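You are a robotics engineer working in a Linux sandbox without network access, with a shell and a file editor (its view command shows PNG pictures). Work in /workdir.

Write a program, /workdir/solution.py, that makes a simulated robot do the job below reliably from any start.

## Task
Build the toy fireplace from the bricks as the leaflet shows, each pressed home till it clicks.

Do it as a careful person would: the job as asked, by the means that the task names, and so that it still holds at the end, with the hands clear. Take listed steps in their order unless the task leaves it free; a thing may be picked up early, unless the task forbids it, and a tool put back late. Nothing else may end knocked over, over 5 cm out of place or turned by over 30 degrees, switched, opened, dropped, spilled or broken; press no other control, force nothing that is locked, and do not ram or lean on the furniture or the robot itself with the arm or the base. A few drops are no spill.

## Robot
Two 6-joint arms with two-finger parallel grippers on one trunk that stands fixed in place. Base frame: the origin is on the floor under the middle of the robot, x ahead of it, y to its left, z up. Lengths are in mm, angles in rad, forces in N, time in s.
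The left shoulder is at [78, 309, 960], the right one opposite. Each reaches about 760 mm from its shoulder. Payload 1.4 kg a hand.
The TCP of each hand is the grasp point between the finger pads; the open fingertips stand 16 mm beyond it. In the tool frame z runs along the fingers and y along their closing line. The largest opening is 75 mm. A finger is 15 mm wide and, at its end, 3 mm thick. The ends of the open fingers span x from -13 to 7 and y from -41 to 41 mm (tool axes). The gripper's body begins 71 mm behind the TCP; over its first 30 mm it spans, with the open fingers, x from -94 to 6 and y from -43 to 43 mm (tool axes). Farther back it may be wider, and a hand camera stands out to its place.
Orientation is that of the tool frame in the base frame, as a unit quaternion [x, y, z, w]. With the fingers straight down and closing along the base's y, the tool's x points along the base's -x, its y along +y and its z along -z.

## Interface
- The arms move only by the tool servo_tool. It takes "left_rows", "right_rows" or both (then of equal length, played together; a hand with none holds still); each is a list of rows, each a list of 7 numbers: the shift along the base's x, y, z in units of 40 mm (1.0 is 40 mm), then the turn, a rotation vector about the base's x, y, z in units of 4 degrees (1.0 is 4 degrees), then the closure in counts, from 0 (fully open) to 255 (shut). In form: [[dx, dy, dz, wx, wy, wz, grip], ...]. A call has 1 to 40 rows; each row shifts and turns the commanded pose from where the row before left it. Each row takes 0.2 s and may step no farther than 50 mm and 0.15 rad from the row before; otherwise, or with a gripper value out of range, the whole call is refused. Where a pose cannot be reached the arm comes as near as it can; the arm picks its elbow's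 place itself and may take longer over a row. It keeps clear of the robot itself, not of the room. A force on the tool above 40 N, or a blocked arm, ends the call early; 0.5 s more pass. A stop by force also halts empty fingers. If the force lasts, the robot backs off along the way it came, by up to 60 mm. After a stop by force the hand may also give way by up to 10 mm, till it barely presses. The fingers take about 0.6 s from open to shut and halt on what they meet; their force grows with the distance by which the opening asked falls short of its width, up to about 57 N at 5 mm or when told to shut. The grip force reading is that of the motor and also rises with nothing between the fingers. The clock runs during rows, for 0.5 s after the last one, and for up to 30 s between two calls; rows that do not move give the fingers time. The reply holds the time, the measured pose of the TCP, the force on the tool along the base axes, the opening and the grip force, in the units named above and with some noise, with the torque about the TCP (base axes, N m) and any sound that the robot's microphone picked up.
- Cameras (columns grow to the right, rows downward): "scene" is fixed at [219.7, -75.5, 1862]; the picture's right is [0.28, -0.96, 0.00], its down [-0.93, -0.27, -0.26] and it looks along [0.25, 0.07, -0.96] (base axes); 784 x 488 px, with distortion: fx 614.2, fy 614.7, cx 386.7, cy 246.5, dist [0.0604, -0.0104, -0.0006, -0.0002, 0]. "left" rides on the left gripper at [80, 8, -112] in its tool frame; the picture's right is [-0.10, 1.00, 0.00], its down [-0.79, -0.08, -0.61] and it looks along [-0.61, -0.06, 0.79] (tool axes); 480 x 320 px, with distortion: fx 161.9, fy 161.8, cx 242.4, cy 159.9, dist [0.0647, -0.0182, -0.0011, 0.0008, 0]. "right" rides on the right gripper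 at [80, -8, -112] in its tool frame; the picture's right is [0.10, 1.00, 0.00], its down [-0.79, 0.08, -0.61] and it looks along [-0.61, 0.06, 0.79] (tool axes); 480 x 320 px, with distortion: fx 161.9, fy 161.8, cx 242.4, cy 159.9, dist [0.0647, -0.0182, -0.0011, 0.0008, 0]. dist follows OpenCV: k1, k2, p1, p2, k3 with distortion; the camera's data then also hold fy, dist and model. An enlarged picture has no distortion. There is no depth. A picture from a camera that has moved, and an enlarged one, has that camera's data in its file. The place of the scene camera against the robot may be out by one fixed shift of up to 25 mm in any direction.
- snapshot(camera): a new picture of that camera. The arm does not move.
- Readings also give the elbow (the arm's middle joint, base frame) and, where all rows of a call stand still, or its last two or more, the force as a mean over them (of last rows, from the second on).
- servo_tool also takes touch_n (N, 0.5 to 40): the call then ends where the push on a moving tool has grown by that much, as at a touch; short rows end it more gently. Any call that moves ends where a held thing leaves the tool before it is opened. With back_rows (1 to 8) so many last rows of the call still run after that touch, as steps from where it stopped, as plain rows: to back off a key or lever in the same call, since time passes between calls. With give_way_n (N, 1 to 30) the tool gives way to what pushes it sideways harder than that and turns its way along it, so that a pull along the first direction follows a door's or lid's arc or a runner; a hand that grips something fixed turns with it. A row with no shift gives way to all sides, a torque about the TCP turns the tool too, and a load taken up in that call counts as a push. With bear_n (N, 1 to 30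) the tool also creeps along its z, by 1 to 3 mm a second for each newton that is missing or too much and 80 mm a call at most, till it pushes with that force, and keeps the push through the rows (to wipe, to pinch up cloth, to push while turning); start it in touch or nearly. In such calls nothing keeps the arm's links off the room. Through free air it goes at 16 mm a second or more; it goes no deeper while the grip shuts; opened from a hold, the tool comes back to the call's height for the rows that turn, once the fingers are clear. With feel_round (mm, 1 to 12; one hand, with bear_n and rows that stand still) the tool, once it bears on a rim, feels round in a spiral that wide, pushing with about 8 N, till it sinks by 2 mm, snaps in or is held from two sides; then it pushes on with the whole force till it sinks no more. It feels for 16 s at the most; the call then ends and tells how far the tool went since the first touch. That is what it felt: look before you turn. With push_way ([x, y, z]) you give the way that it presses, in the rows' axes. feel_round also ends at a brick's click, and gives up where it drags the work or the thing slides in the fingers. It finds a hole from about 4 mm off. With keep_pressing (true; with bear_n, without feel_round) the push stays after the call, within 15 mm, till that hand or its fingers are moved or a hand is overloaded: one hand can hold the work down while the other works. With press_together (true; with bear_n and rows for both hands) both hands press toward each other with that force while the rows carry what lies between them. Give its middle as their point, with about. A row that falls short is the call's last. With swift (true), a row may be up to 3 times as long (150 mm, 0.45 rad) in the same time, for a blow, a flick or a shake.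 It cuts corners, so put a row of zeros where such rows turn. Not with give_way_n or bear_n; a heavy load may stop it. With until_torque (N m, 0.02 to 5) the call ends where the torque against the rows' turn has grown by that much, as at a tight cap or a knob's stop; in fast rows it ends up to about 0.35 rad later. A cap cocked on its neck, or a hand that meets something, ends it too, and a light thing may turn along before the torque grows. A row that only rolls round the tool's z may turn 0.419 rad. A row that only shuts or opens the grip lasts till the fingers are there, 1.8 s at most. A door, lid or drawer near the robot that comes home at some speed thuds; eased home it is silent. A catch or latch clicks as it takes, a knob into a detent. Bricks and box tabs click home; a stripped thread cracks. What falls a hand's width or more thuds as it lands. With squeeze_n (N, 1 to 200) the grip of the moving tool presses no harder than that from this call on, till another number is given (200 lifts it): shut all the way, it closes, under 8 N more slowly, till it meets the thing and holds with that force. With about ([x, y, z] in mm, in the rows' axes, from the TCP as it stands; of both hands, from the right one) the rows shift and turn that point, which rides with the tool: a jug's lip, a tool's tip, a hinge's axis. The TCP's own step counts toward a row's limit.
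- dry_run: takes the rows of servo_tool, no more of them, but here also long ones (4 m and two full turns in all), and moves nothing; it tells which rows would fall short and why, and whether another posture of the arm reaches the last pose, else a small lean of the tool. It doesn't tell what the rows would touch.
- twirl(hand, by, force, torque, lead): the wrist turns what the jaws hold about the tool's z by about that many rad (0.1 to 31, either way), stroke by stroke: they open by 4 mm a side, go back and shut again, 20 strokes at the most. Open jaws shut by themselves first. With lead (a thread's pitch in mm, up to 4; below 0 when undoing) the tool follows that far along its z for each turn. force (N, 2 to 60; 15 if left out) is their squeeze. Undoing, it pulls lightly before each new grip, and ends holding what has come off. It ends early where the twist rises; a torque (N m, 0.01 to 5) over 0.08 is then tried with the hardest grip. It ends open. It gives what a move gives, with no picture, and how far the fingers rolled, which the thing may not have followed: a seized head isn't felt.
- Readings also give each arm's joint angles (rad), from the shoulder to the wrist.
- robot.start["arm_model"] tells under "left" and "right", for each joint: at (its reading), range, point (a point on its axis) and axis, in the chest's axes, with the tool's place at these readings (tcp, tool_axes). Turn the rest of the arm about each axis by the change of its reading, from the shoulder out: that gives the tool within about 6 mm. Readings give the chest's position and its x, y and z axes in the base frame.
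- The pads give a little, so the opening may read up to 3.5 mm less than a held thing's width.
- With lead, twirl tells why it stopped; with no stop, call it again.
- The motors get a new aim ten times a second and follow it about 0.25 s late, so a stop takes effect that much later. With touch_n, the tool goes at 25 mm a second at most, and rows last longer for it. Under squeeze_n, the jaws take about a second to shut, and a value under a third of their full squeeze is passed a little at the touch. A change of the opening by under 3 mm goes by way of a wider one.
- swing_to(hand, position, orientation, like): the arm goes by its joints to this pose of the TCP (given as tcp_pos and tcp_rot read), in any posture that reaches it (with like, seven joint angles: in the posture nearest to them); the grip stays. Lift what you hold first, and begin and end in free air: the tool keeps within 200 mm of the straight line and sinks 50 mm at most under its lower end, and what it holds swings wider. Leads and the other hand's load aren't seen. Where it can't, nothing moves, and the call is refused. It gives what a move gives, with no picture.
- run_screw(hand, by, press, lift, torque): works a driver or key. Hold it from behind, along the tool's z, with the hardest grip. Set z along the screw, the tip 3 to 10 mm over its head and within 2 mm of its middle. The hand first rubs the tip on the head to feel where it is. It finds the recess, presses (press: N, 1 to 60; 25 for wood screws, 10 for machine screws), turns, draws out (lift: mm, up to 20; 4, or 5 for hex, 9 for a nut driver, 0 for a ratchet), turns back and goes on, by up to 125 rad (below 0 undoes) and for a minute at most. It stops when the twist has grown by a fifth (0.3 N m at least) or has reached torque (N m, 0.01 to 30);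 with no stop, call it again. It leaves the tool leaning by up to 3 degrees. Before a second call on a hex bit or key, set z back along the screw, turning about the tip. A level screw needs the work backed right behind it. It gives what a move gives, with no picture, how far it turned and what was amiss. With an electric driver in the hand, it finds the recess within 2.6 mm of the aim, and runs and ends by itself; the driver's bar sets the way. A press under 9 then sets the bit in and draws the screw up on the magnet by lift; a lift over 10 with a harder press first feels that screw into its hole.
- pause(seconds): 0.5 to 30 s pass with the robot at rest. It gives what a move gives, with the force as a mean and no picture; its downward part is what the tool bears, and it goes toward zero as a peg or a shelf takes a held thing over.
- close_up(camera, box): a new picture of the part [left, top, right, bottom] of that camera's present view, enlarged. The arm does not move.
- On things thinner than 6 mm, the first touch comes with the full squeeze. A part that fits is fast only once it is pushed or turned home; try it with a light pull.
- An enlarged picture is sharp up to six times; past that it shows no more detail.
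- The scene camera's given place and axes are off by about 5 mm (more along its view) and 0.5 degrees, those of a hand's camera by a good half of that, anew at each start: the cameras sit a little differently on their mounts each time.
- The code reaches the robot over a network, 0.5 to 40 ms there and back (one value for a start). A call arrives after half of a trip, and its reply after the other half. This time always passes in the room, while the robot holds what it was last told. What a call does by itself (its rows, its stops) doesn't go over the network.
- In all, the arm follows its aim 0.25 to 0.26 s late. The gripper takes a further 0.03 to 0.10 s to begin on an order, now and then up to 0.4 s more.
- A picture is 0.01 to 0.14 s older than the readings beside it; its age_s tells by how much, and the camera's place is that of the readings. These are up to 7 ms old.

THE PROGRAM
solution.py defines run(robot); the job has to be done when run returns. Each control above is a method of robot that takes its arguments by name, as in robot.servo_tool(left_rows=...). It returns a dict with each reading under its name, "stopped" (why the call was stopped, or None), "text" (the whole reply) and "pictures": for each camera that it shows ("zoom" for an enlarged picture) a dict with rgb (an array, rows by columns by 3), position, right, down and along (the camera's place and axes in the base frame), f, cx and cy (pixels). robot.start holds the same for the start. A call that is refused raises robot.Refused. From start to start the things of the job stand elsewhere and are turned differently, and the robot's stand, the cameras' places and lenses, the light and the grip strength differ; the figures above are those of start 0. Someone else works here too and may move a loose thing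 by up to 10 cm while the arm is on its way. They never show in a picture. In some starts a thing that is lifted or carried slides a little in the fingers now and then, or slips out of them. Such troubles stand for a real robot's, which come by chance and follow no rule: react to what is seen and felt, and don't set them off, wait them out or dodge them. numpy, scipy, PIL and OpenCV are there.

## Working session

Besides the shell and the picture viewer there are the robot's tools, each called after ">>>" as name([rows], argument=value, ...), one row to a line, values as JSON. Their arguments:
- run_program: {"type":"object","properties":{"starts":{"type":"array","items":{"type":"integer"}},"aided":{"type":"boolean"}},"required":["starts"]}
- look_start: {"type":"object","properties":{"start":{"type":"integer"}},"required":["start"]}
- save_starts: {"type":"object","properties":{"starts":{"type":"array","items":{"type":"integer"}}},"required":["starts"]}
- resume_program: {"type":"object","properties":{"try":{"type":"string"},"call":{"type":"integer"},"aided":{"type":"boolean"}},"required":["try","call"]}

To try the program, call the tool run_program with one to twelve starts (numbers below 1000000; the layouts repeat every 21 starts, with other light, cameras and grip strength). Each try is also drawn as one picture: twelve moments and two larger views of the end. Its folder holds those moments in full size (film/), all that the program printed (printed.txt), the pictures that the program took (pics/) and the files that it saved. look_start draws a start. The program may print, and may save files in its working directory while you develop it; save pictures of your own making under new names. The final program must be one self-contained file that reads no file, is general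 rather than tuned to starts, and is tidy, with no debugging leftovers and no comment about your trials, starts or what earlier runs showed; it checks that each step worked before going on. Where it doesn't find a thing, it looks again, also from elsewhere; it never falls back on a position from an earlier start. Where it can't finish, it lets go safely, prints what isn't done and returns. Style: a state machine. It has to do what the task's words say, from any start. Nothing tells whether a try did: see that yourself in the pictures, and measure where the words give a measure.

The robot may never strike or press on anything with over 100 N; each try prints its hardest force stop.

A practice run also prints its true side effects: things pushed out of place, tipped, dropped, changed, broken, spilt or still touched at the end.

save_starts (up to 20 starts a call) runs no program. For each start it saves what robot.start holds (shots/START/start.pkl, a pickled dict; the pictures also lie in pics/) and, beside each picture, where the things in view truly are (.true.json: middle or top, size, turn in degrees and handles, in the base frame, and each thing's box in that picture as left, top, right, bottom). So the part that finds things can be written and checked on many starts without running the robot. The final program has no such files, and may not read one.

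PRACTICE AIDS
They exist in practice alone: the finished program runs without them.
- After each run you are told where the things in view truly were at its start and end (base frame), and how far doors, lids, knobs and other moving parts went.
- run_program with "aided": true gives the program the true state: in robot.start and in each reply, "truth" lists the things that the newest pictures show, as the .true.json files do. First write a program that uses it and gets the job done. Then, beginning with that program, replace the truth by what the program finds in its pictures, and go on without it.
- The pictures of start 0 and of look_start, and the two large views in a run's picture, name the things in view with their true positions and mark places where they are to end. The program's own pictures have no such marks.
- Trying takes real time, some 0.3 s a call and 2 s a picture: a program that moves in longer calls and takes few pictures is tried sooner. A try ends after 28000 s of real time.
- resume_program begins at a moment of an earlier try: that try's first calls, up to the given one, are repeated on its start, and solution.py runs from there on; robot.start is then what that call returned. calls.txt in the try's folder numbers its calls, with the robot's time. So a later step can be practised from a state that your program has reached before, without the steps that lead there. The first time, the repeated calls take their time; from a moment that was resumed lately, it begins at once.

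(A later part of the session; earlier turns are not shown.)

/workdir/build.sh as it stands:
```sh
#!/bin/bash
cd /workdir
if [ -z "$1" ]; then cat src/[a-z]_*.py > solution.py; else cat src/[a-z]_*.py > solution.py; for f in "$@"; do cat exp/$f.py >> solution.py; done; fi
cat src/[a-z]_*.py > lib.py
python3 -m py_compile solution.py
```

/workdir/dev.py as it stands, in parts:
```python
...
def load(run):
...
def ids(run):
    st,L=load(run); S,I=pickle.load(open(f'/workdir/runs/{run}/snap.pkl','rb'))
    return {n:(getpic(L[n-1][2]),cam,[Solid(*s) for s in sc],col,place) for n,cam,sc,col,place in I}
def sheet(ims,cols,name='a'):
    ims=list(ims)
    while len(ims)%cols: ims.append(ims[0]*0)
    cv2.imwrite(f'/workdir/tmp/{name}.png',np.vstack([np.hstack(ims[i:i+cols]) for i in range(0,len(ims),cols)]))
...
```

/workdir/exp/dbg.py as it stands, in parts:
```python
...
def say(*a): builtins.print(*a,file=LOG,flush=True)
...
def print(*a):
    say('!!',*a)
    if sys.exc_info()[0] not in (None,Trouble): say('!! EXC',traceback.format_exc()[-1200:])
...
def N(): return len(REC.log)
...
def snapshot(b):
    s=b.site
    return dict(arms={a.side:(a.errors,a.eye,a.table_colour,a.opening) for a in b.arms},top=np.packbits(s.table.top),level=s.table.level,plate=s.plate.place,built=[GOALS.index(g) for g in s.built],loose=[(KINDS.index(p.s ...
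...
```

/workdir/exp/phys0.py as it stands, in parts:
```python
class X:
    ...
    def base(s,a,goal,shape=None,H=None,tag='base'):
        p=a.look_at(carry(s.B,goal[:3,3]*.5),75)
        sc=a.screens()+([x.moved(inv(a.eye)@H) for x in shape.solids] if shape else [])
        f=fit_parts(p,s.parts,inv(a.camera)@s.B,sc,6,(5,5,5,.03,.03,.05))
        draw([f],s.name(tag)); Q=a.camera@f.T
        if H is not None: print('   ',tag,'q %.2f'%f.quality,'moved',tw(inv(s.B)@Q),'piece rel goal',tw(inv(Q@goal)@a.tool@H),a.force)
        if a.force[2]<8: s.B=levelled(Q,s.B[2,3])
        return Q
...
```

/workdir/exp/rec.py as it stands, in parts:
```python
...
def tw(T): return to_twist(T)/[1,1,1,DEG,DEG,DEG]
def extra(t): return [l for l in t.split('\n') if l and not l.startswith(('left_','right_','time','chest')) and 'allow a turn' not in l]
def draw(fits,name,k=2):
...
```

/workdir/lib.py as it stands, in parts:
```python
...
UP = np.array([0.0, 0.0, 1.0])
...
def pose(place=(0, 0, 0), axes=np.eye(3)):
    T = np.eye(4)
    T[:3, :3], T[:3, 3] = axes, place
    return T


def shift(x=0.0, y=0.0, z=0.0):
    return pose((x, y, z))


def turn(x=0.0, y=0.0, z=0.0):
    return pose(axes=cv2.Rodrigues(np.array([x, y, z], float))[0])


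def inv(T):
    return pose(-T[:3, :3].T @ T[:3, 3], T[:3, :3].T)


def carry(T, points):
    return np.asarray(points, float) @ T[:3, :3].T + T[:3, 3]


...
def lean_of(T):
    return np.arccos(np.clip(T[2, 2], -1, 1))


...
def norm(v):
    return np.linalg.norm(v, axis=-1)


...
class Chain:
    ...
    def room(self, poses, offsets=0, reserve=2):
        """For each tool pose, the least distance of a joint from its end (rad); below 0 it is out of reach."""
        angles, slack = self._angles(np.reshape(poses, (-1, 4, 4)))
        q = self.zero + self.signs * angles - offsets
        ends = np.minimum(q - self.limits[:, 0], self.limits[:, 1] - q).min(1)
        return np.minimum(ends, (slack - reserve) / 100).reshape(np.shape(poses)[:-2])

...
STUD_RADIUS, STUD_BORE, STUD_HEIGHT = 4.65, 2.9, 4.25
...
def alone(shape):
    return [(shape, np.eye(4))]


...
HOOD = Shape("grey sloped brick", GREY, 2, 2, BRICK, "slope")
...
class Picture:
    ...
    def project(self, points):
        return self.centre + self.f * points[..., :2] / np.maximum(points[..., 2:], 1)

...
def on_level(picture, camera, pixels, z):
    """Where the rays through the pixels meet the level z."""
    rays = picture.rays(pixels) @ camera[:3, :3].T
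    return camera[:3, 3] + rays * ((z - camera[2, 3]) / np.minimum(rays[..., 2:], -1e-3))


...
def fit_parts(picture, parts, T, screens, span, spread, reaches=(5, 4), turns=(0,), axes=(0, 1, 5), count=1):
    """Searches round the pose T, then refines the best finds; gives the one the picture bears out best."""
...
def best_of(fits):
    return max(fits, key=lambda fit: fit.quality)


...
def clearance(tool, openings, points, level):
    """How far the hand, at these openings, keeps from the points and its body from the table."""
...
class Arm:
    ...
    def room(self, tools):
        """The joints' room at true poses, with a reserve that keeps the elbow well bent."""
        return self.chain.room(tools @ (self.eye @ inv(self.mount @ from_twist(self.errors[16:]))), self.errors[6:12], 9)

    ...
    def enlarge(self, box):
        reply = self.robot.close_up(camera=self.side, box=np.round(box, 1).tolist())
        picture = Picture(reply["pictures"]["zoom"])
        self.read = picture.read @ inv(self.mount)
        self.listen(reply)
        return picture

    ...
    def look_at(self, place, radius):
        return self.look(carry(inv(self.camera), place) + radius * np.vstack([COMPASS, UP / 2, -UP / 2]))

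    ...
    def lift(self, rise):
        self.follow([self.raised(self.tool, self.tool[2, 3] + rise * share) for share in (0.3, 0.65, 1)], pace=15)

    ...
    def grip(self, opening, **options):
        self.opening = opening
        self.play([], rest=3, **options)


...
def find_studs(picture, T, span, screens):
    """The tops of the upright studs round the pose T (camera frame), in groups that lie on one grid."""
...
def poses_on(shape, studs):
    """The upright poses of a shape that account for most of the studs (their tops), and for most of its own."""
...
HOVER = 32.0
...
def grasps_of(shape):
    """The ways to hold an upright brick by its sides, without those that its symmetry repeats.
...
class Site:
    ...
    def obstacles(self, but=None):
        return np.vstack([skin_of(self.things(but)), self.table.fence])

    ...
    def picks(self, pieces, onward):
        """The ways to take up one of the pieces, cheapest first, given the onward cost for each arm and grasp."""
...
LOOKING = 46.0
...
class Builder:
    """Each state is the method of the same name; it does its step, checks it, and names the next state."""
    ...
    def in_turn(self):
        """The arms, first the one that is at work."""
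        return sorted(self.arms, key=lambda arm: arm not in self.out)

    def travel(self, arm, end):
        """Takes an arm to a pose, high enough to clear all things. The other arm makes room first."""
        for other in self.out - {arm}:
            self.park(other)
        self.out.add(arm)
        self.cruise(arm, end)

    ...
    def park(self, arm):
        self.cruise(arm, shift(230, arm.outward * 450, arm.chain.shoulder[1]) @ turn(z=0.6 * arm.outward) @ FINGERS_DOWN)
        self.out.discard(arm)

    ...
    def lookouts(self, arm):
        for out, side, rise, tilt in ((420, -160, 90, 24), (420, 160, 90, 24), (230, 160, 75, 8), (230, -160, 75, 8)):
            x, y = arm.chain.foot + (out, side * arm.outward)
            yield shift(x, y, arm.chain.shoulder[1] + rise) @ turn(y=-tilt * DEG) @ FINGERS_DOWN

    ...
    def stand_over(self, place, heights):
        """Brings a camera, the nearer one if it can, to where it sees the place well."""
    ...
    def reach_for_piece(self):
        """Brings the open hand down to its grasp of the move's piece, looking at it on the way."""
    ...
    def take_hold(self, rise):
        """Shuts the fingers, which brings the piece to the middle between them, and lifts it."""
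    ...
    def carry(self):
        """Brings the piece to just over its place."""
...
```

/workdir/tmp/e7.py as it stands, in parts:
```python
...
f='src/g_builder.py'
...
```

```bash
cd /workdir && cat src/f_plan.py
```

```text
# ---------------------------------------------------------------- planning

LEAD_IN = 3.2
HOVER = 32.0
NEVER = 1e6
TRUNK_FRONT = 150.0


class Grasp:
    """The hand's pose on a brick. It is tilted about the closing line, toward the camera's side if positive."""

    def __init__(self, spin, tilt, place, width, cost=0.0, firm=True):
        self.spin, self.tilt, self.width, self.firm = spin, tilt, width, firm
        self.cost = cost + (tilt / 30) ** 2
        self.tool = (shift(*place) @ turn(z=spin * DEG) @ shift(z=7 * abs(np.sin(tilt * DEG)))
                     @ turn(y=-tilt * DEG) @ FINGERS_DOWN @ shift(z=-TIP))


@functools.lru_cache(None)
def grasps_of(shape):
    """The ways to hold an upright brick by its sides, without those that its symmetry repeats.

    A hold by the ends of a long brick, or by the low front of a sloped one, does for shifting it but is not firm.
    """
    found = []
    for spin, tilt in itertools.product(range(0, round(shape.period / DEG), 90), (0, 10, -10, 20, -20, 30, 40)):
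        width = 2 * shape.half[1 - spin // 90 % 2]
        by_front = shape.form == "slope" and spin % 180 > 0
        heights = ((3.0, 0),) if shape.height == PLATE or by_front else ((7.5, 0), (12.8, 0.8))
        offsets = (0, 3.5, -3.5) if shape is WHITE else (0, 6, -6)
        if shape.form == "round":
            heights, offsets = ((9.5, 0),), (-1.5,)
        if width < 50 and not by_front:
            for offset, (height, cost) in itertools.product(offsets, heights):
                place = carry(turn(z=spin * DEG), (offset, 0, height))
                found.append(Grasp(spin, tilt, place, width, cost + abs(offset) / 20))
        elif width < WIDEST - 10:
            found.append(Grasp(spin, tilt, UP * heights[0][0], width, 2, firm=False))
    return found


def on_tiptoe(spin, tilt, place, width, cost):
    """A grasp in which the lowest parts of the fingertips, rather than their middles, are at the place."""
    return Grasp(spin, tilt, place + carry(turn(z=spin * DEG), (4.5 * np.sign(tilt), 0, 0)), width, cost)


@functools.lru_cache(None)
def presses_of(shape):
    """The ways to stand the fingertips on a brick's studs, each with the point that they bear on."""
    found, tops = [], shape.studs + UP * STUD_HEIGHT
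    for spin, tilt in itertools.product(range(0, 360, 15 if shape.form == "round" else 90), (0, 10, -10, 20, 30)):
        across = tops[:, spin // 90 % 2]
        rows = [tops[across == line] for line in np.unique(across)]
        width = {1: 0, 3: 2 * PITCH - 3}.get(len(rows[0]), PITCH - 3)
        for studs in rows + [tops] * (tilt == 0 and len(rows) % 2 == 0):
            found.append((on_tiptoe(spin, tilt, studs.mean(0), width, 0.5 * (width == 0)), studs.mean(0)))
    return found


STUD_GRIPS = [on_tiptoe(spin, tilt, (x, y, PLATE + 0.6), PITCH + 2 * STUD_RADIUS, np.hypot(x, y) / 60)
              for spin in range(0, 360, 90) for tilt in (0, 10, 20, 30, 40)
              for x, y in (itertools.product((-56, -24, 24, 56), (-32, 0, 32)) if spin % 180 == 0
                           else itertools.product((-64, -32, 0, 32, 64), (-40, -8, 8, 40)))]


@functools.lru_cache(None)
def berth_of(goal, built):
    """The sidestep that keeps a brick farthest from its neighbours on its way down, and the gap that it leaves."""
    points = skin_of(parts_of(built))
    points = points[points[:, 2] > goal.place[2, 3] + 5]
    options = []
    for step in 2.8 * np.array(list(itertools.product((0, 1, -1), (0, 1, -1), (0,)))):
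        beside = np.abs(carry(inv(shift(*step) @ goal.place), points)[:, :2]) - goal.shape.half
        options.append((step, beside.max(1).min(initial=3.2)))
    return max(options, key=lambda option: option[1] - 0.1 * norm(option[0]))


def headroom(goal, built):
    """How high over its goal a brick is clear of all that is built."""
    top = max(place[2, 3] + shape.height for shape, place in parts_of(built)) + STUD_HEIGHT
    return top + 14 - goal.place[2, 3]


def blindness(shape, place, tool, things):
    """A cost for how much the things hide a brick from the camera of a hand at this pose."""
    view = shift(*-carry(tool, (80, 0, -112)))
    tops = carry(view @ place, (shape.studs[:, None] + COMPASS * 6).reshape(-1, 3) + UP * STUD_HEIGHT)
    return 12 * np.any([kind.hull.moved(view @ T).hides(tops, -0.5) for kind, T in things], 0).mean()


@functools.lru_cache(None)
def fittings(goal, built):
    """The holds with which the hand fits in at a goal: grasps, the brick's poses, openings to let go, and costs."""
    points, (sidestep, berth), found = skin_of(parts_of(built)), berth_of(goal, built), []
    for grasp, twin in itertools.product(grasps_of(goal.shape), goal.shape.twins):
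        tool = shift(z=LEAD_IN * (goal.shape is HEARTH)) @ goal.place @ twin @ grasp.tool
        for spare, cost in ((9, 0), (5, 0.7)) if grasp.firm and grasp.tilt <= 30 else ():
            gap = clearance(tool, (grasp.width, grasp.width + spare), points, 0)
            if gap > 1.4 and clearance(shift(*sidestep + 9 * UP) @ tool, (grasp.width,), points, 0) > 1.4:
                cost += 5 * (berth < 2) + grasp.cost + (grasp.tilt / 20) ** 2 + max(0, 3 - gap) / 2
                for drop in (0, BRICK) if goal.shape is CANDLE else (0,):
                    cost += blindness(goal.shape, shift(z=-drop) @ goal.place, tool, parts_of(built))
                found.append((grasp, goal.place @ twin, grasp.width + spare, cost))
                break
    return sorted(found, key=lambda item: item[-1])


def fits_in(move, built):
    """Whether the hand, as it now holds the piece, has room to set it on its studs."""
    tool = shift(z=LEAD_IN) @ move.target @ inv(move.held)
    return clearance(tool, (move.grasp.width,), skin_of(parts_of(built)), 0) > 0.3


def strain(arm, tools, rise=HOVER):
    """The cost of reaching each pose from above; it grows toward the ends of the arm's reach, and where it failed."""
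    room = np.minimum(arm.room(tools), arm.room(shift(z=rise) @ tools))
    rear = (tools[..., 0, :3] @ np.vstack([PALM.corners, BOOM.corners]).T).min(-1) + tools[..., 0, 3]
    usable = (room > 0.05) & (tools[..., 1, 3] * arm.outward > -150) & (rear > TRUNK_FRONT)
    misses = sum(((tools[..., :3, :3] * missed[:3, :3]).sum((-1, -2)) > 2.7)
                 & (norm(tools[..., :2, 3] - missed[:2, 3]) < 30) for missed in arm.missed)
    return np.where(usable, np.clip(0.2 - room, 0, 1) * 5 + 2.0 * misses ** 2, NEVER)


def at_spots(spots, yaws):
    poses = np.tile(np.array([turn(z=yaw) for yaw in yaws]), (len(spots), 1, 1, 1))
    poses[..., :3, 3] = spots[:, None]
    return poses


class Move:
    """One arm takes a piece from its pose to a target; with a goal, that target is on the base plate."""

    def __init__(self, arm, piece, grasp, start, opening, target, release, goal=None):
        self.arm, self.piece, self.grasp, self.start, self.opening = arm, piece, grasp, start, opening
        self.target, self.release, self.goal = target, release, goal
        self.held, self.holding, self.placed = None, False, False
        self.carrier, self.presses, self.chances, self.cocked = arm, [], 7, np.zeros(2)


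class Site:
    """What is known of the table, the base plate and the bricks, and the moves that this allows."""

    def __init__(self, arms, base):
        self.arms, self.table, self.plate = arms, Table(base[2, 3]), Piece(BASE, base)
        self.built, self.loose, self.doubts = [], [], []

    def model(self):
        return [(shape, self.plate.place @ place) for shape, place in parts_of(self.built)]

    def when_needed(self, kind):
        """The site as it will be when the last brick of this kind is fetched."""
        site, last = copy.copy(self), max(k for k, goal in enumerate(GOALS) if goal.shape is kind)
        site.built = list(dict.fromkeys(self.built + GOALS[:last]))
        site.loose = [piece for piece in self.loose if any(goal.shape is piece.shape for goal in GOALS[last:])]
        return site

    def things(self, but=None):
        loose = [(piece.shape, piece.place) for piece in self.loose if piece is not but]
        return loose if but is self.plate else self.model() + loose

    def in_sight(self, piece, tool):
        """Whether the camera of a hand at this pose sees all of the loose piece past the model."""
        return not blindness(piece.shape, shift(z=-piece.shape.height) @ piece.place, tool, self.model()[1:])

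    def obstacles(self, but=None):
        return np.vstack([skin_of(self.things(but)), self.table.fence])

    def topmost(self):
        """The bricks of the model that bear no other."""
        def bears(goal, other):
            studs = carry(inv(other.place) @ goal.place, goal.shape.studs)
            return other.shape.hull.gap(studs + UP).min() < 0

        return [goal for goal in self.built if not any(bears(goal, other) for other in self.built if other is not goal)]

    def loose_for(self, goal):
        return [piece for piece in self.loose if piece.shape is goal.shape]

    def spare(self, kind):
        """How many more loose bricks of this kind are known than are still needed."""
        needed = [goal.shape for goal in GOALS if goal not in self.built]
        return sum(piece.shape is kind for piece in self.loose) - needed.count(kind)

    def missing(self):
        return [kind for kind in KINDS if self.spare(kind) < 0]

    def enter(self, piece):
        skin = carry(piece.place, piece.shape.skin)
        self.loose = [other for other in self.loose if other.shape.hull.gap(carry(inv(other.place), skin)).min() > -2]
        self.loose.append(piece)
        self.doubts = [doubt for doubt in self.doubts if norm(doubt - piece.middle) > 30]

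    def doubt(self, place):
        """Notes a place for a closer look, unless a known brick accounts for it."""
        if all(norm(place - other) > 30 for other in self.doubts + [piece.middle for piece in self.loose]):
            self.doubts.append(place)

    def lose(self, piece):
        if piece in self.loose:
            self.loose.remove(piece)
        self.doubts.append(np.r_[piece.middle[:2], self.table.level])

    def outlook(self, bases):
        """For poses of the base plate, the cost of building the rest there, and the goal to go on with at the first."""
        @functools.lru_cache(None)
        def cost(goal, built):
            best, tried = np.full(len(bases), NEVER), set()
            for grasp, place, _, own in fittings(goal, built):
                kind = grasp.tilt, round(yaw_of(place @ turn(z=grasp.spin * DEG)) / (45 * DEG))
                todo = best > own
                if kind not in tried and todo.any():
                    tried.add(kind)
                    reach = np.min([strain(arm, bases[todo] @ (place @ grasp.tool), headroom(goal, built))
                                    for arm in self.arms], 0)
                    best[todo] = np.minimum(best[todo], own + reach)
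            return best

        total, next_goal, built = 0, None, frozenset(self.built)
        for step in LEAFLET:
            orders = list(itertools.permutations([goal for goal in step if goal not in built]))
            if orders[0]:
                costs = np.array([sum(cost(goal, built.union(order[:k])) for k, goal in enumerate(order))
                                  for order in orders])
                total, next_goal = total + costs.min(0), next_goal or orders[costs[:, 0].argmin()][0]
            built = built.union(step)
        return total, next_goal

    def picks(self, pieces, onward):
        """The ways to take up one of the pieces, cheapest first, given the onward cost for each arm and grasp."""
        options = []
        for piece, ((arm, grasp), later) in itertools.product(pieces, onward.items()):
            starts = piece.place @ piece.shape.twins
            costs = strain(arm, starts @ grasp.tool) + grasp.cost + later + piece.failures
            options += [(cost, arm, piece, grasp, start) for cost, start in zip(costs, starts) if cost < NEVER]
        points = {piece: self.obstacles(piece) for piece in pieces}
        for cost, arm, piece, grasp, start in sorted(options, key=lambda option: option[0])[:400]:
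            for spare, margin in ((18, 4), (10, 2)) if self.in_sight(piece, start @ grasp.tool) else ():
                opening = min(grasp.width + spare, WIDEST)
                if clearance(start @ grasp.tool, (grasp.width, opening), points[piece], self.table.level) > margin:
                    yield cost, Move(arm, piece, grasp, start, opening, None, min(grasp.width + 12, WIDEST))
                    break

    def at_hand(self, piece):
        return any(self.picks([piece], dict.fromkeys(itertools.product(self.arms, grasps_of(piece.shape)), 0)))

    def shut_off(self, piece):
        """Whether no hand will get at the piece when its turn comes, should the model creep a little toward it."""
        site = self.when_needed(piece.shape)
        site.plate = Piece(BASE, shift(*12 * unit((piece.middle - self.plate.middle)[:2])) @ self.plate.place)
        return not site.at_hand(piece)

    def free_spots(self, piece, keep_out=None):
        """Places on the table with room for the piece, and a cost for how cramped each is."""
        spots = self.table.places((self.table.inset > piece.shape.radius + 14)
                                  & (np.indices(self.table.top.shape) % 8 == 0).all(0))
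        spots = spots[np.min([norm(spots[:, :2] - arm.chain.foot) for arm in self.arms], 0) < 570]
        points = self.obstacles(piece) if keep_out is None else np.vstack([self.obstacles(), keep_out])
        berth = cKDTree(points[:, :2]).query(spots[:, :2])[0] - piece.shape.radius
        return spots[berth > 14], np.clip(45 - berth[berth > 14], 0, None) / 30

    def reach_map(self, shape, spots):
        """For each arm and grasp, the cost of reaching the shape at each spot, twin and yaw; and those poses."""
        poses = at_spots(spots, np.arange(24) * 15 * DEG).reshape(len(spots), len(shape.twins), -1, 4, 4)
        plain = {}
        for arm, grasp in itertools.product(self.arms, grasps_of(shape)):
            if (arm, grasp.spin, grasp.tilt) not in plain:
                cost = strain(arm, poses @ grasp.tool)
                plain[arm, grasp.spin, grasp.tilt] = np.where(cost < 0.4, 2 * cost, NEVER)
        return {(arm, grasp): plain[arm, grasp.spin, grasp.tilt]
                for arm in self.arms for grasp in grasps_of(shape)}, poses

    def set_down(self, piece, onward=None, keep_out=None):
        """The cheapest move that puts the piece down where it can be taken on; its cost comes first."""
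        spots, cramped = self.free_spots(piece, keep_out)
        if not len(spots):
            return NEVER, None
        reach, poses = self.reach_map(piece.shape, spots)
        ahead = self.when_needed(piece.shape)
        points = np.vstack([self.obstacles(piece), skin_of(ahead.model())])
        detour = (2.5 + cramped + norm(spots - piece.middle) / 500 + norm(spots - self.plate.middle) / 500)[:, None]

        def posed(hold, spot, yaw):
            place = poses[spot, reach[hold][spot, :, yaw].argmin(), yaw]
            there, tool = Piece(piece.shape, place), place @ hold[1].tool
            if (clearance(tool, (hold[1].width, hold[1].width + 18), points, self.table.level) > 7
                    and ahead.in_sight(there, tool) and not self.shut_off(there)):
                return place
            return None

        for _ in range(2):
            takers = [hold for hold, cost in (onward or {}).items() if cost < NEVER]
            later = np.array([reach[hold].min(1) + hold[1].cost + onward[hold] for hold in takers] or [0 * detour])
            totals = {hold: cost.min(1) + later.min(0) + detour for hold, cost in reach.items()}
            onward = {hold: total.min() for hold, total in totals.items()}
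            for cost, move in itertools.islice(self.picks([piece], onward), 8):
                total = totals[move.arm, move.grasp]
                for spot, yaw in zip(*np.unravel_index(np.argsort(total, axis=None)[:80], total.shape)):
                    if total[spot, yaw] >= NEVER:
                        break
                    move.target = posed((move.arm, move.grasp), spot, yaw)
                    if move.target is not None and (
                            not takers or posed(takers[later[:, spot, yaw].argmin()], spot, yaw) is not None):
                        return cost, move
        return NEVER, None

    def resting_place(self, move):
        """Where the hand can easily put the piece down, the way it now holds it."""
        (spots, cramped), points = self.free_spots(move.piece), self.obstacles(move.piece)
        places = at_spots(spots, np.arange(12) * 30 * DEG)
        tools = places @ inv(move.held)
        costs = strain(move.arm, tools) - move.arm.room(tools) + (cramped + norm(spots - self.plate.middle) / 500)[:, None]
        for index in zip(*np.unravel_index(np.argsort(costs, axis=None)[:300], costs.shape)):
            if clearance(tools[index], (move.grasp.width, move.release), points, self.table.level) > 5:
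                return places[index]
        return move.start

    def fetch(self, goal):
        """The next move on the cheapest way of a loose brick to the goal; None if there is none."""
        pieces, ends, onward = self.loose_for(goal), {}, {}
        for (grasp, place, release, cost), arm in itertools.product(fittings(goal, frozenset(self.built)), self.arms):
            cost = cost + strain(arm, self.plate.place @ place @ grasp.tool, headroom(goal, self.built))
            if cost < onward.get((arm, grasp), NEVER):
                onward[arm, grasp], ends[arm, grasp] = cost, (place, release, goal)
        best = next(self.picks(pieces, onward), (NEVER, None))
        if best[1]:
            best[1].target, best[1].release, best[1].goal = ends[best[1].arm, best[1].grasp]
        if onward and best[0] > min(onward.values()) + 3.5:
            best = min([best] + [self.set_down(piece, onward) for piece in pieces], key=lambda item: item[0])
        return best[1]

    def in_the_way(self, piece, target):
        """The outline that a piece sweeps on its slide to the target, and the other pieces within it."""
        way = [between(piece.place, target, t) for t in np.linspace(0, 1, 9)]
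        swept = Solid(np.vstack([carry(place, piece.shape.corners * (1, 1, 40) - 20 * UP) for place in way[1:]]))
        blockers = [other for other in self.loose + [self.plate]
                    if other is not piece and swept.gap(carry(other.place, other.shape.skin)).min() < 7]
        return skin_of([(piece.shape, place) for place in way]), blockers

    def better_place(self, away_from=None):
        """The move that slides the base plate to where the rest is cheapest to build; its cost comes first."""
        base, grid = self.plate.place, np.arange(-200, 201, 20)
        spots = base[:3, 3] + np.array([(x, y, 0) for x in grid for y in grid])
        if away_from:
            spots = spots[norm(spots - away_from.middle) > norm(base[:3, 3] - away_from.middle) + 35]
        spots = spots[np.min([norm(spots[:, :2] - arm.chain.foot) for arm in self.arms], 0) < 540]
        yaws = np.arange(-45, 46, 15) * DEG
        targets = at_spots(spots, yaw_of(base) + yaws).reshape(-1, 4, 4)
        costs = (4 + norm(spots - base[:3, 3])[:, None] / 40 + np.abs(yaws) * 3).ravel()
        corners = np.array([carry(target, BASE.corners) for target in targets])
        keep = self.table.inset[self.table.cells(corners)].min(1) > 18
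        targets, costs = targets[keep], costs[keep]
        if not len(targets):
            return NEVER, None
        costs = costs + np.min([self.outlook(targets @ twin)[0] for twin in BASE.twins[:1 if self.built else 2]], 0)
        chosen = [k for k in np.argsort(costs)[:150] if costs[k] < NEVER]
        ranked = sorted((costs[k] + 2.5 * len(self.in_the_way(self.plate, targets[k])[1]), k) for k in chosen)
        points = np.vstack([self.obstacles(self.plate), skin_of(self.model()[1:])])
        grips = [grasp for grasp in STUD_GRIPS if clearance(base @ grasp.tool, (30,), points, self.table.level) > 4]
        tools, own = np.array([grasp.tool for grasp in grips]), np.array([grasp.cost for grasp in grips])
        for cost, k in ranked if grips else ():
            reach = np.array([strain(arm, base @ tools) + strain(arm, targets[k] @ tools) + own for arm in self.arms])
            if reach.min() < NEVER:
                arm, grip = np.unravel_index(reach.argmin(), reach.shape)
                return cost, Move(self.arms[arm], self.plate, grips[grip], base, 28.2, targets[k], 29.0)
        return NEVER, None

    def raking(self, piece):
        """The next move toward drawing a piece nearer under the closed fingertips; None if there is none."""
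        options, points, rest = [], self.obstacles(piece), copy.copy(self)
        rest.loose = [other for other in self.loose if other is not piece]
        top = carry(piece.place, piece.shape.hull.corners)
        top = np.r_[top[top[:, 2] > top[:, 2].max() - 2, :2].mean(0), top[:, 2].max()]
        for arm, veer, share in itertools.product(self.arms, range(-60, 61, 20), (1, 0.5)):
            out = top[:2] - arm.chain.foot
            facing = shift(*top) @ turn(z=np.arctan2(out[1], out[0]))
            pull = shift(*(facing @ turn(z=veer * DEG))[:3, 0] * -share * np.clip(norm(out) - 590, 50, 130))
            end, cost = pull @ piece.place, None
            for tilt, roll in itertools.product(range(20, 61, 5), (90, -90)):
                tool = facing @ shift(x=4) @ turn(y=-tilt * DEG) @ turn(z=roll * DEG) @ FINGERS_DOWN @ shift(z=-TIP)
                way = np.array([between(tool, pull @ tool, t) for t in (0, 0.5, 1)])
                own = strain(arm, way[::2], 20).sum() + tilt / 15
                if own < NEVER and min(clearance(shift(z=4) @ T, (0,), points, self.table.level) for T in way) > 3:
                    if cost is None:
                        blockers = self.in_the_way(piece, end)[1]
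                        cost = NEVER * (self.plate in blockers) + 3 * len(blockers) + abs(veer) / 40 + 3 * (1 - share)
                        cost += 2 * (not rest.at_hand(Piece(piece.shape, end)))
                    grasp = Grasp(0, 0, (0, 0, 0), 0)
                    grasp.tool = inv(piece.place) @ tool
                    own += cost + 5 * (not self.in_sight(piece, tool))
                    options.append((own, Move(arm, piece, grasp, piece.place, 0, end, 0)))
        best = [move for cost, move in sorted(options, key=lambda option: option[0])[:3] if cost < NEVER]
        return first_of(map(self.cleared, best))

    def pressing(self, move):
        """The arm, and the pose of its fingertips, with which to push the piece home: on its high side if it is cocked."""
        points, options = skin_of(parts_of(self.built)), []
        high = unit(move.cocked) * min(150 * norm(move.cocked), 12)
        for arm, (grasp, point) in itertools.product(self.arms, presses_of(move.goal.shape)):
            tool = self.plate.place @ move.target @ grasp.tool
            cost = strain(arm, tool, headroom(move.goal, self.built)) + grasp.cost + 2 * (arm is not move.arm)
            cost += norm(point[:2] - high) / 3 + 1.5 * move.presses.count(grasp)
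            if cost < NEVER and clearance(move.target @ grasp.tool, (grasp.width,), points, 0) > 2:
                cost += blindness(move.goal.shape, move.target, move.target @ grasp.tool, parts_of(self.built))
                options.append((cost + 0.3 * norm(to_twist(inv(arm.tool) @ tool)[3:]), arm, grasp))
        if not options:
            raise Trouble(f"no fingertip gets onto the {move.goal.shape.name}")
        return min(options, key=lambda option: option[0])[1:]

    def cleared(self, slide):
        """The slide if its way is free, else a move that takes a brick out of its way."""
        swept, blockers = self.in_the_way(slide.piece, slide.target)
        return self.set_down(blockers[0], keep_out=swept)[1] if blockers else slide

    def bring_in(self, piece):
        """A move that helps to get at a piece that no hand can take up: it is raked, or the base plate makes room."""
        move = self.raking(piece)
        if move is None and norm(piece.middle - self.plate.middle) < 200:
            slide = self.better_place(away_from=piece)[1]
            return slide and self.cleared(slide)
        return move

    def make_room(self):
        """A move that takes a brick off the part of the table where one arm hands over to the other."""
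        spots = self.table.places(self.table.inset > 40)
        middle = spots[np.max([norm(spots[:, :2] - arm.chain.foot) for arm in self.arms], 0).argmin()]
        zone = spots[norm(spots - middle) < 90]
        crowd = sorted(self.loose, key=lambda piece: norm(piece.middle - middle))
        return first_of(self.set_down(piece, keep_out=zone)[1] for piece in crowd if norm(piece.middle - middle) < 100)

    def next_move(self):
        """What to do next toward the leaflet's next brick; None if nothing helps."""
        if not self.built:
            ways = self.plate.place @ BASE.twins
            self.plate.place = ways[np.argmin(self.outlook(ways)[0] - ways[:, 0, 1])]
        (cost,), goal = self.outlook(self.plate.place[None])
        if cost > (NEVER if self.built else 10):
            better, slide = self.better_place()
            move = self.cleared(slide) if better < cost else None
            if move:
                return move
        return (first_of(self.set_down(piece)[1] or self.bring_in(piece) for piece in self.loose if self.shut_off(piece))
                or self.fetch(goal)
                or first_of(self.bring_in(piece) for piece in self.loose_for(goal) if not self.at_hand(piece))
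                or self.make_room())
```

View /workdir/runs/021_start27/film.png

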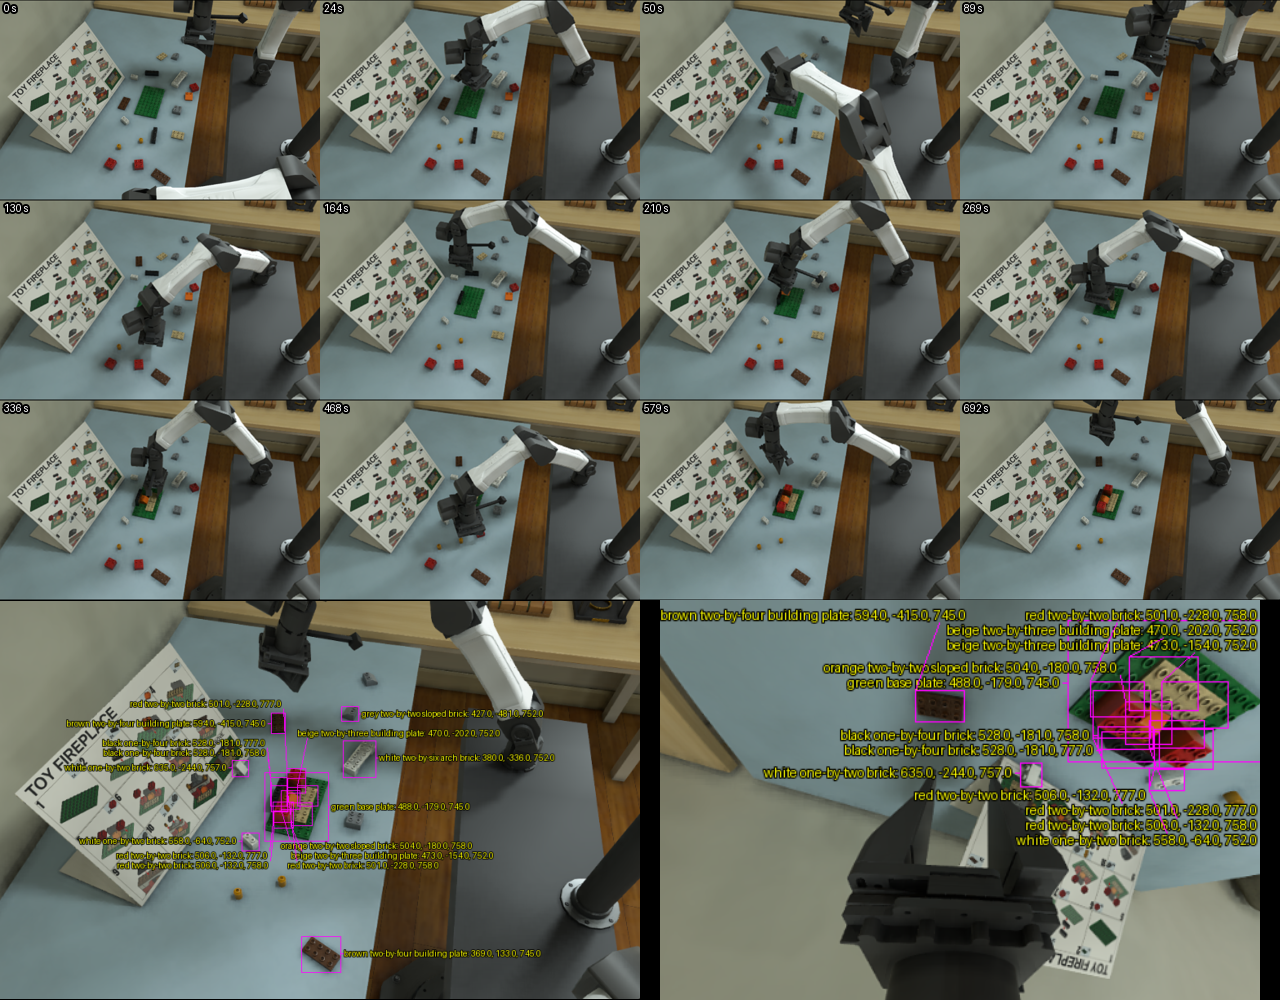

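```bash
cd /workdir && cat > tmp/i1.py <<'E'
from dev import *
I=ids('021_start29'); ims=[]
for n in (85,130,147,81):
    picture,camera,screens,colour,place=I[n]
    view=inv(camera); shape=HOOD
    for studs in find_studs(picture, view @ shift(*place + UP * 17), 45, screens):
        tops = on_level(picture, camera, picture.project(studs), place[2] + shape.height + STUD_HEIGHT)
        fs=[fit_parts(picture, alone(shape), view @ T, screens, 0, (4, 4, 4, 0.01, 0.01, 0.1), (4, 4)) for T in poses_on(shape, tops)]
        print(n,[(round(f.quality,2),tw(camera@f.T)) for f in fs],norm(tops[0]-tops[1]))
        ims.append(draw([best_of(fs)],None,1.5))
sheet(ims,2)
st,L=load('021_start27')
for i in (391,392,393,394,395): 
    n,k,r=L[i]; print(i+1,n,len(k.get('right_rows',[])),r['time_s'],r.get('right_tcp_pos'),r.get('right_width'),extra(r['text']))
print(np.array(L[392][1]['right_rows']))
E
./py tmp/i1.py
```

```text
85 [(np.float64(0.64), array([ 230.44, -299.13,  741.18,    0.01,    0.12,  -84.46])), (np.float64(0.46), array([ 228.82, -284.04,  742.51,   -0.13,    0.19,   95.33]))] 16.004881230356933
130 [(np.float64(0.65), array([ 229.91, -299.84,  741.98,   -0.2 ,    0.08,  -84.54])), (np.float64(0.46), array([ 228.32, -284.49,  742.92,   -0.09,    0.27,   95.47]))] 16.003666590851946
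147 [(np.float64(0.74), array([ 230.29, -297.31,  742.43,   -0.18,    0.05,  -84.35])), (np.float64(0.44), array([ 228.7 , -281.4 ,  742.38,    0.06,    0.29,   95.52]))] 15.959553127049139
81 [(np.float64(0.47), array([ 336.95, -404.42,  742.82,    0.15,   -0.05, -179.58])), (np.float64(0.76), array([ 353.43, -404.3 ,  742.12,   -0.2 ,   -0.46,    0.21]))] 16.0429689921724
392 servo_tool 6 575.8 [589.4, -303.9, 794.7] 30.7 []
393 servo_tool 31 578.7 [544.8, -243.9, 860.2] 0.0 ['stopped in row 10 (right hand): the held thing left the tool; the commanded pose is now the measured one']
394 servo_tool 3 579.9 [544.9, -244.1, 860.3] 0.0 []
395 servo_tool 3 581.2 [544.5, -244.4, 859.9] 39.8 []
396 servo_tool 7 583.1 [536.4, -246.2, 888.9] 39.8 []
[[ -0.07  -0.     0.36  -0.     0.    -0.   255.  ]
 [ -0.14   0.     0.73  -0.     0.    -0.   255.  ]
 [ -0.16   0.14   0.51  -0.04   0.     0.87 255.  ]
 [ -0.14   0.28  -0.01  -0.08   0.01   1.84 255.  ]
 [ -0.14   0.27  -0.01  -0.08   0.     1.84 255.  ]
 [ -0.14   0.25  -0.01  -0.08   0.     1.84 255.  ]
 [ -0.14   0.23  -0.01  -0.08   0.     1.84 255.  ]
 [ -0.14   0.21  -0.01  -0.08  -0.     1.84 255.  ]
 [ -0.14   0.2   -0.    -0.08  -0.     1.84 255.  ]
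 [ -0.13   0.18  -0.    -0.08  -0.01   1.84 255.  ]
 [ -0.13   0.17  -0.    -0.08  -0.01   1.84 255.  ]
 [ -0.12   0.16  -0.    -0.08  -0.01   1.84 255.  ]
 [ -0.11   0.15  -0.    -0.08  -0.01   1.84 255.  ]
 [ -0.1    0.14  -0.    -0.08  -0.01   1.84 255.  ]
 [ -0.08   0.14  -0.    -0.08  -0.02   1.84 255.  ]
 [ -0.07   0.13  -0.    -0.08  -0.02   1.84 255.  ]
 [ -0.06   0.13  -0.    -0.08  -0.02   1.84 255.  ]
 [ -0.05   0.13  -0.    -0.08  -0.02   1.84 255.  ]
 [ -0.04   0.14   0.    -0.07  -0.02   1.84 255.  ]
 [ -0.03   0.14   0.    -0.07  -0.02   1.84 255.  ]
 [ -0.02   0.15   0.    -0.07  -0.03   1.84 255.  ]
 [ -0.01   0.16   0.    -0.07  -0.03   1.84 255.  ]
 [ -0.     0.17   0.    -0.07  -0.03   1.84 255.  ]
 [  0.     0.18   0.    -0.07  -0.03   1.84 255.  ]
 [  0.     0.19   0.    -0.07  -0.03   1.84 255.  ]
 [  0.01   0.21   0.    -0.07  -0.03   1.84 255.  ]
 [  0.     0.19   0.    -0.06  -0.03   1.56 255.  ]
 [  0.     0.05  -0.38  -0.01  -0.01   0.4  255.  ]
 [  0.     0.    -0.35  -0.     0.     0.   255.  ]
 [  0.     0.    -0.1   -0.     0.     0.   255.  ]
 [  0.     0.     0.     0.     0.     0.   255.  ]]
```

View /workdir/tmp/a.png

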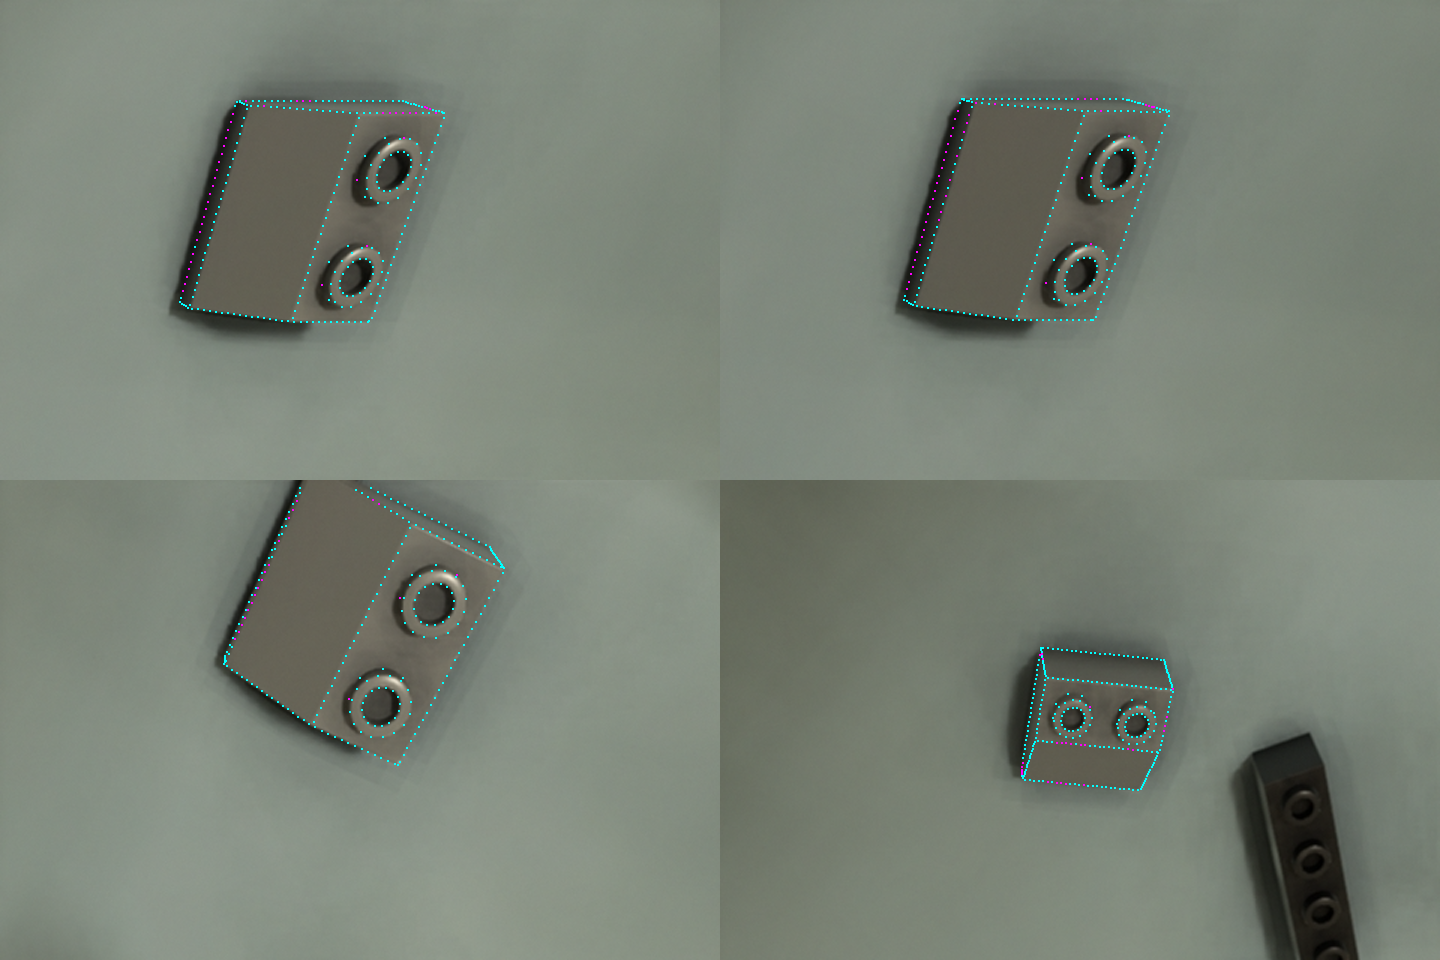

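```bash
cd /workdir
cp -r src src021; cat > exp/drop.py <<'E'
DATA=[]
def _choose(self):
    site,rng=self.site,np.random.default_rng(int(abs(self.base[0,3])*10))
    pieces=list(site.loose); rng.shuffle(pieces); n=0; onplate=0
    for piece in pieces:
        if n>=13: break
        m=next(site.picks([piece],dict.fromkeys(itertools.product(self.arms,grasps_of(piece.shape)),0)),None)
        if not m: continue
        self.move=move=m[1]; arm=move.arm
        try:
            self.reach_for_piece(); self.take_hold(HOVER)
            for k in range(200):
                plate=onplate<2 and k<60 and n>2
                where=(site.plate.middle+carry(site.plate.place,(45-90*onplate,0,0))-site.plate.place[:3,3]) if plate else piece.middle
                tool=shift(*where+UP*rng.uniform(55,95))@turn(*np.r_[rng.uniform(-1,1,2),0])@pose(axes=arm.tool[:3,:3])
                if arm.room(tool)>.1 and lean_of(tool@move.held)>.6 and clearance(tool,(75,),site.obstacles(piece),site.table.level+15)>10: break
            else: tool=arm.tool
            onplate+=plate
            self.travel(arm,tool); arm.grip(75); n+=1
            say('dropped',piece.shape.name,N(),plate)
        except Trouble as t:
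            say('skip',t); arm.grip(60)
        move.holding=False; arm.lift(30)
        if piece in site.loose: site.loose.remove(piece)
    self.move=None
    for arm in list(self.out): arm.opening=LOOKING; self.park(arm)
    say('ALLDROPPED',N()); builtins.print('dropped at call',N())
    T={}
    def wide(arm,tag):
        w,h=arm.view.size
        for left in (0,.47*w):
            arm.enlarge((left,0,left+.53*w,.53*h)); rec(arm,tag,None)
            for t in REC.log[-1][2].get('truth',[]):
                p=t.get('middle') or t.get('top')
                if p is not None: T[(t['name'],tuple(np.round(np.array(p)/8)))]=(t['name'],np.array(p,float))
    def rec(arm,tag,place): DATA.append(dict(n=N(),tag=tag,camera=arm.camera,screens=[(s.corners,s.planes) for s in arm.screens()],colour=arm.table_colour,place=place))
    for arm in self.in_turn():
        arm.opening=LOOKING
        for tool in self.lookouts(arm):
            self.travel(arm,tool); wide(arm,'lookout')
    off=[site.plate.middle-p for nme,p in T.values() if 'base plate' in nme][0]
    for nme,p in sorted(T.values(),key=lambda t:t[1][1]):
        p=p+off
        if ('brick' not in nme and 'building' not in nme) or any(norm(q.middle-p)<14 for q in site.loose) or p[2]<700: continue
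        for k in range(2):
            try:
                arm=self.stand_over(np.r_[p[:2],site.table.level],(110,170))
                if not arm: continue
                if k==0: wide(arm,'over')
                arm.look_at(p,80 if 'arch' in nme else 60); rec(arm,nme,p)
            except Trouble as t: say('skip',t)
    pickle.dump((snapshot(self),DATA,list(T.values()),off),open('drop.pkl','wb'))
    raise Stop
Builder.choose=_choose
E
./py - <<'E'
from dev import *
st,L=load('021_start27'); print(L[399][2]['truth'][:3])
E
./build.sh rec dbg cfg drop
```

```text
[{'name': 'green base plate', 'centre': [488.0, -179.0, 745.0], 'size': [160.0, 96.0, 11.0], 'yaw': -93.0, 'tilt': 0, 'foot_top_z': [740.0, 751.0]}, {'name': 'black one-by-four brick', 'centre': [528.0, -181.0, 758.0], 'size': [64.0, 16.0, 23.0], 'yaw': -93.0, 'tilt': 0, 'foot_top_z': [746.0, 770.0]}, {'name': 'black one-by-four brick', 'centre': [528.0, -181.0, 777.0], 'size': [64.0, 16.0, 23.0], 'yaw': -93.0, 'tilt': 0, 'foot_top_z': [766.0, 789.0]}]
```

```bash
cd /workdir && sed -i "s/p=t.get('middle') or t.get('top')/p=t.get('centre')/; s/=(t\['name'\],np.array(p,float))/=(t['name']+' tilt %s'%t.get('tilt'),np.array(p,float))/" exp/drop.py && ./build.sh rec dbg cfg drop && grep -n "tilt %s" solution.py
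```

```text
2255:                if p is not None: T[(t['name'],tuple(np.round(np.array(p)/8)))]=(t['name']+' tilt %s'%t.get('tilt'),np.array(p,float))
```

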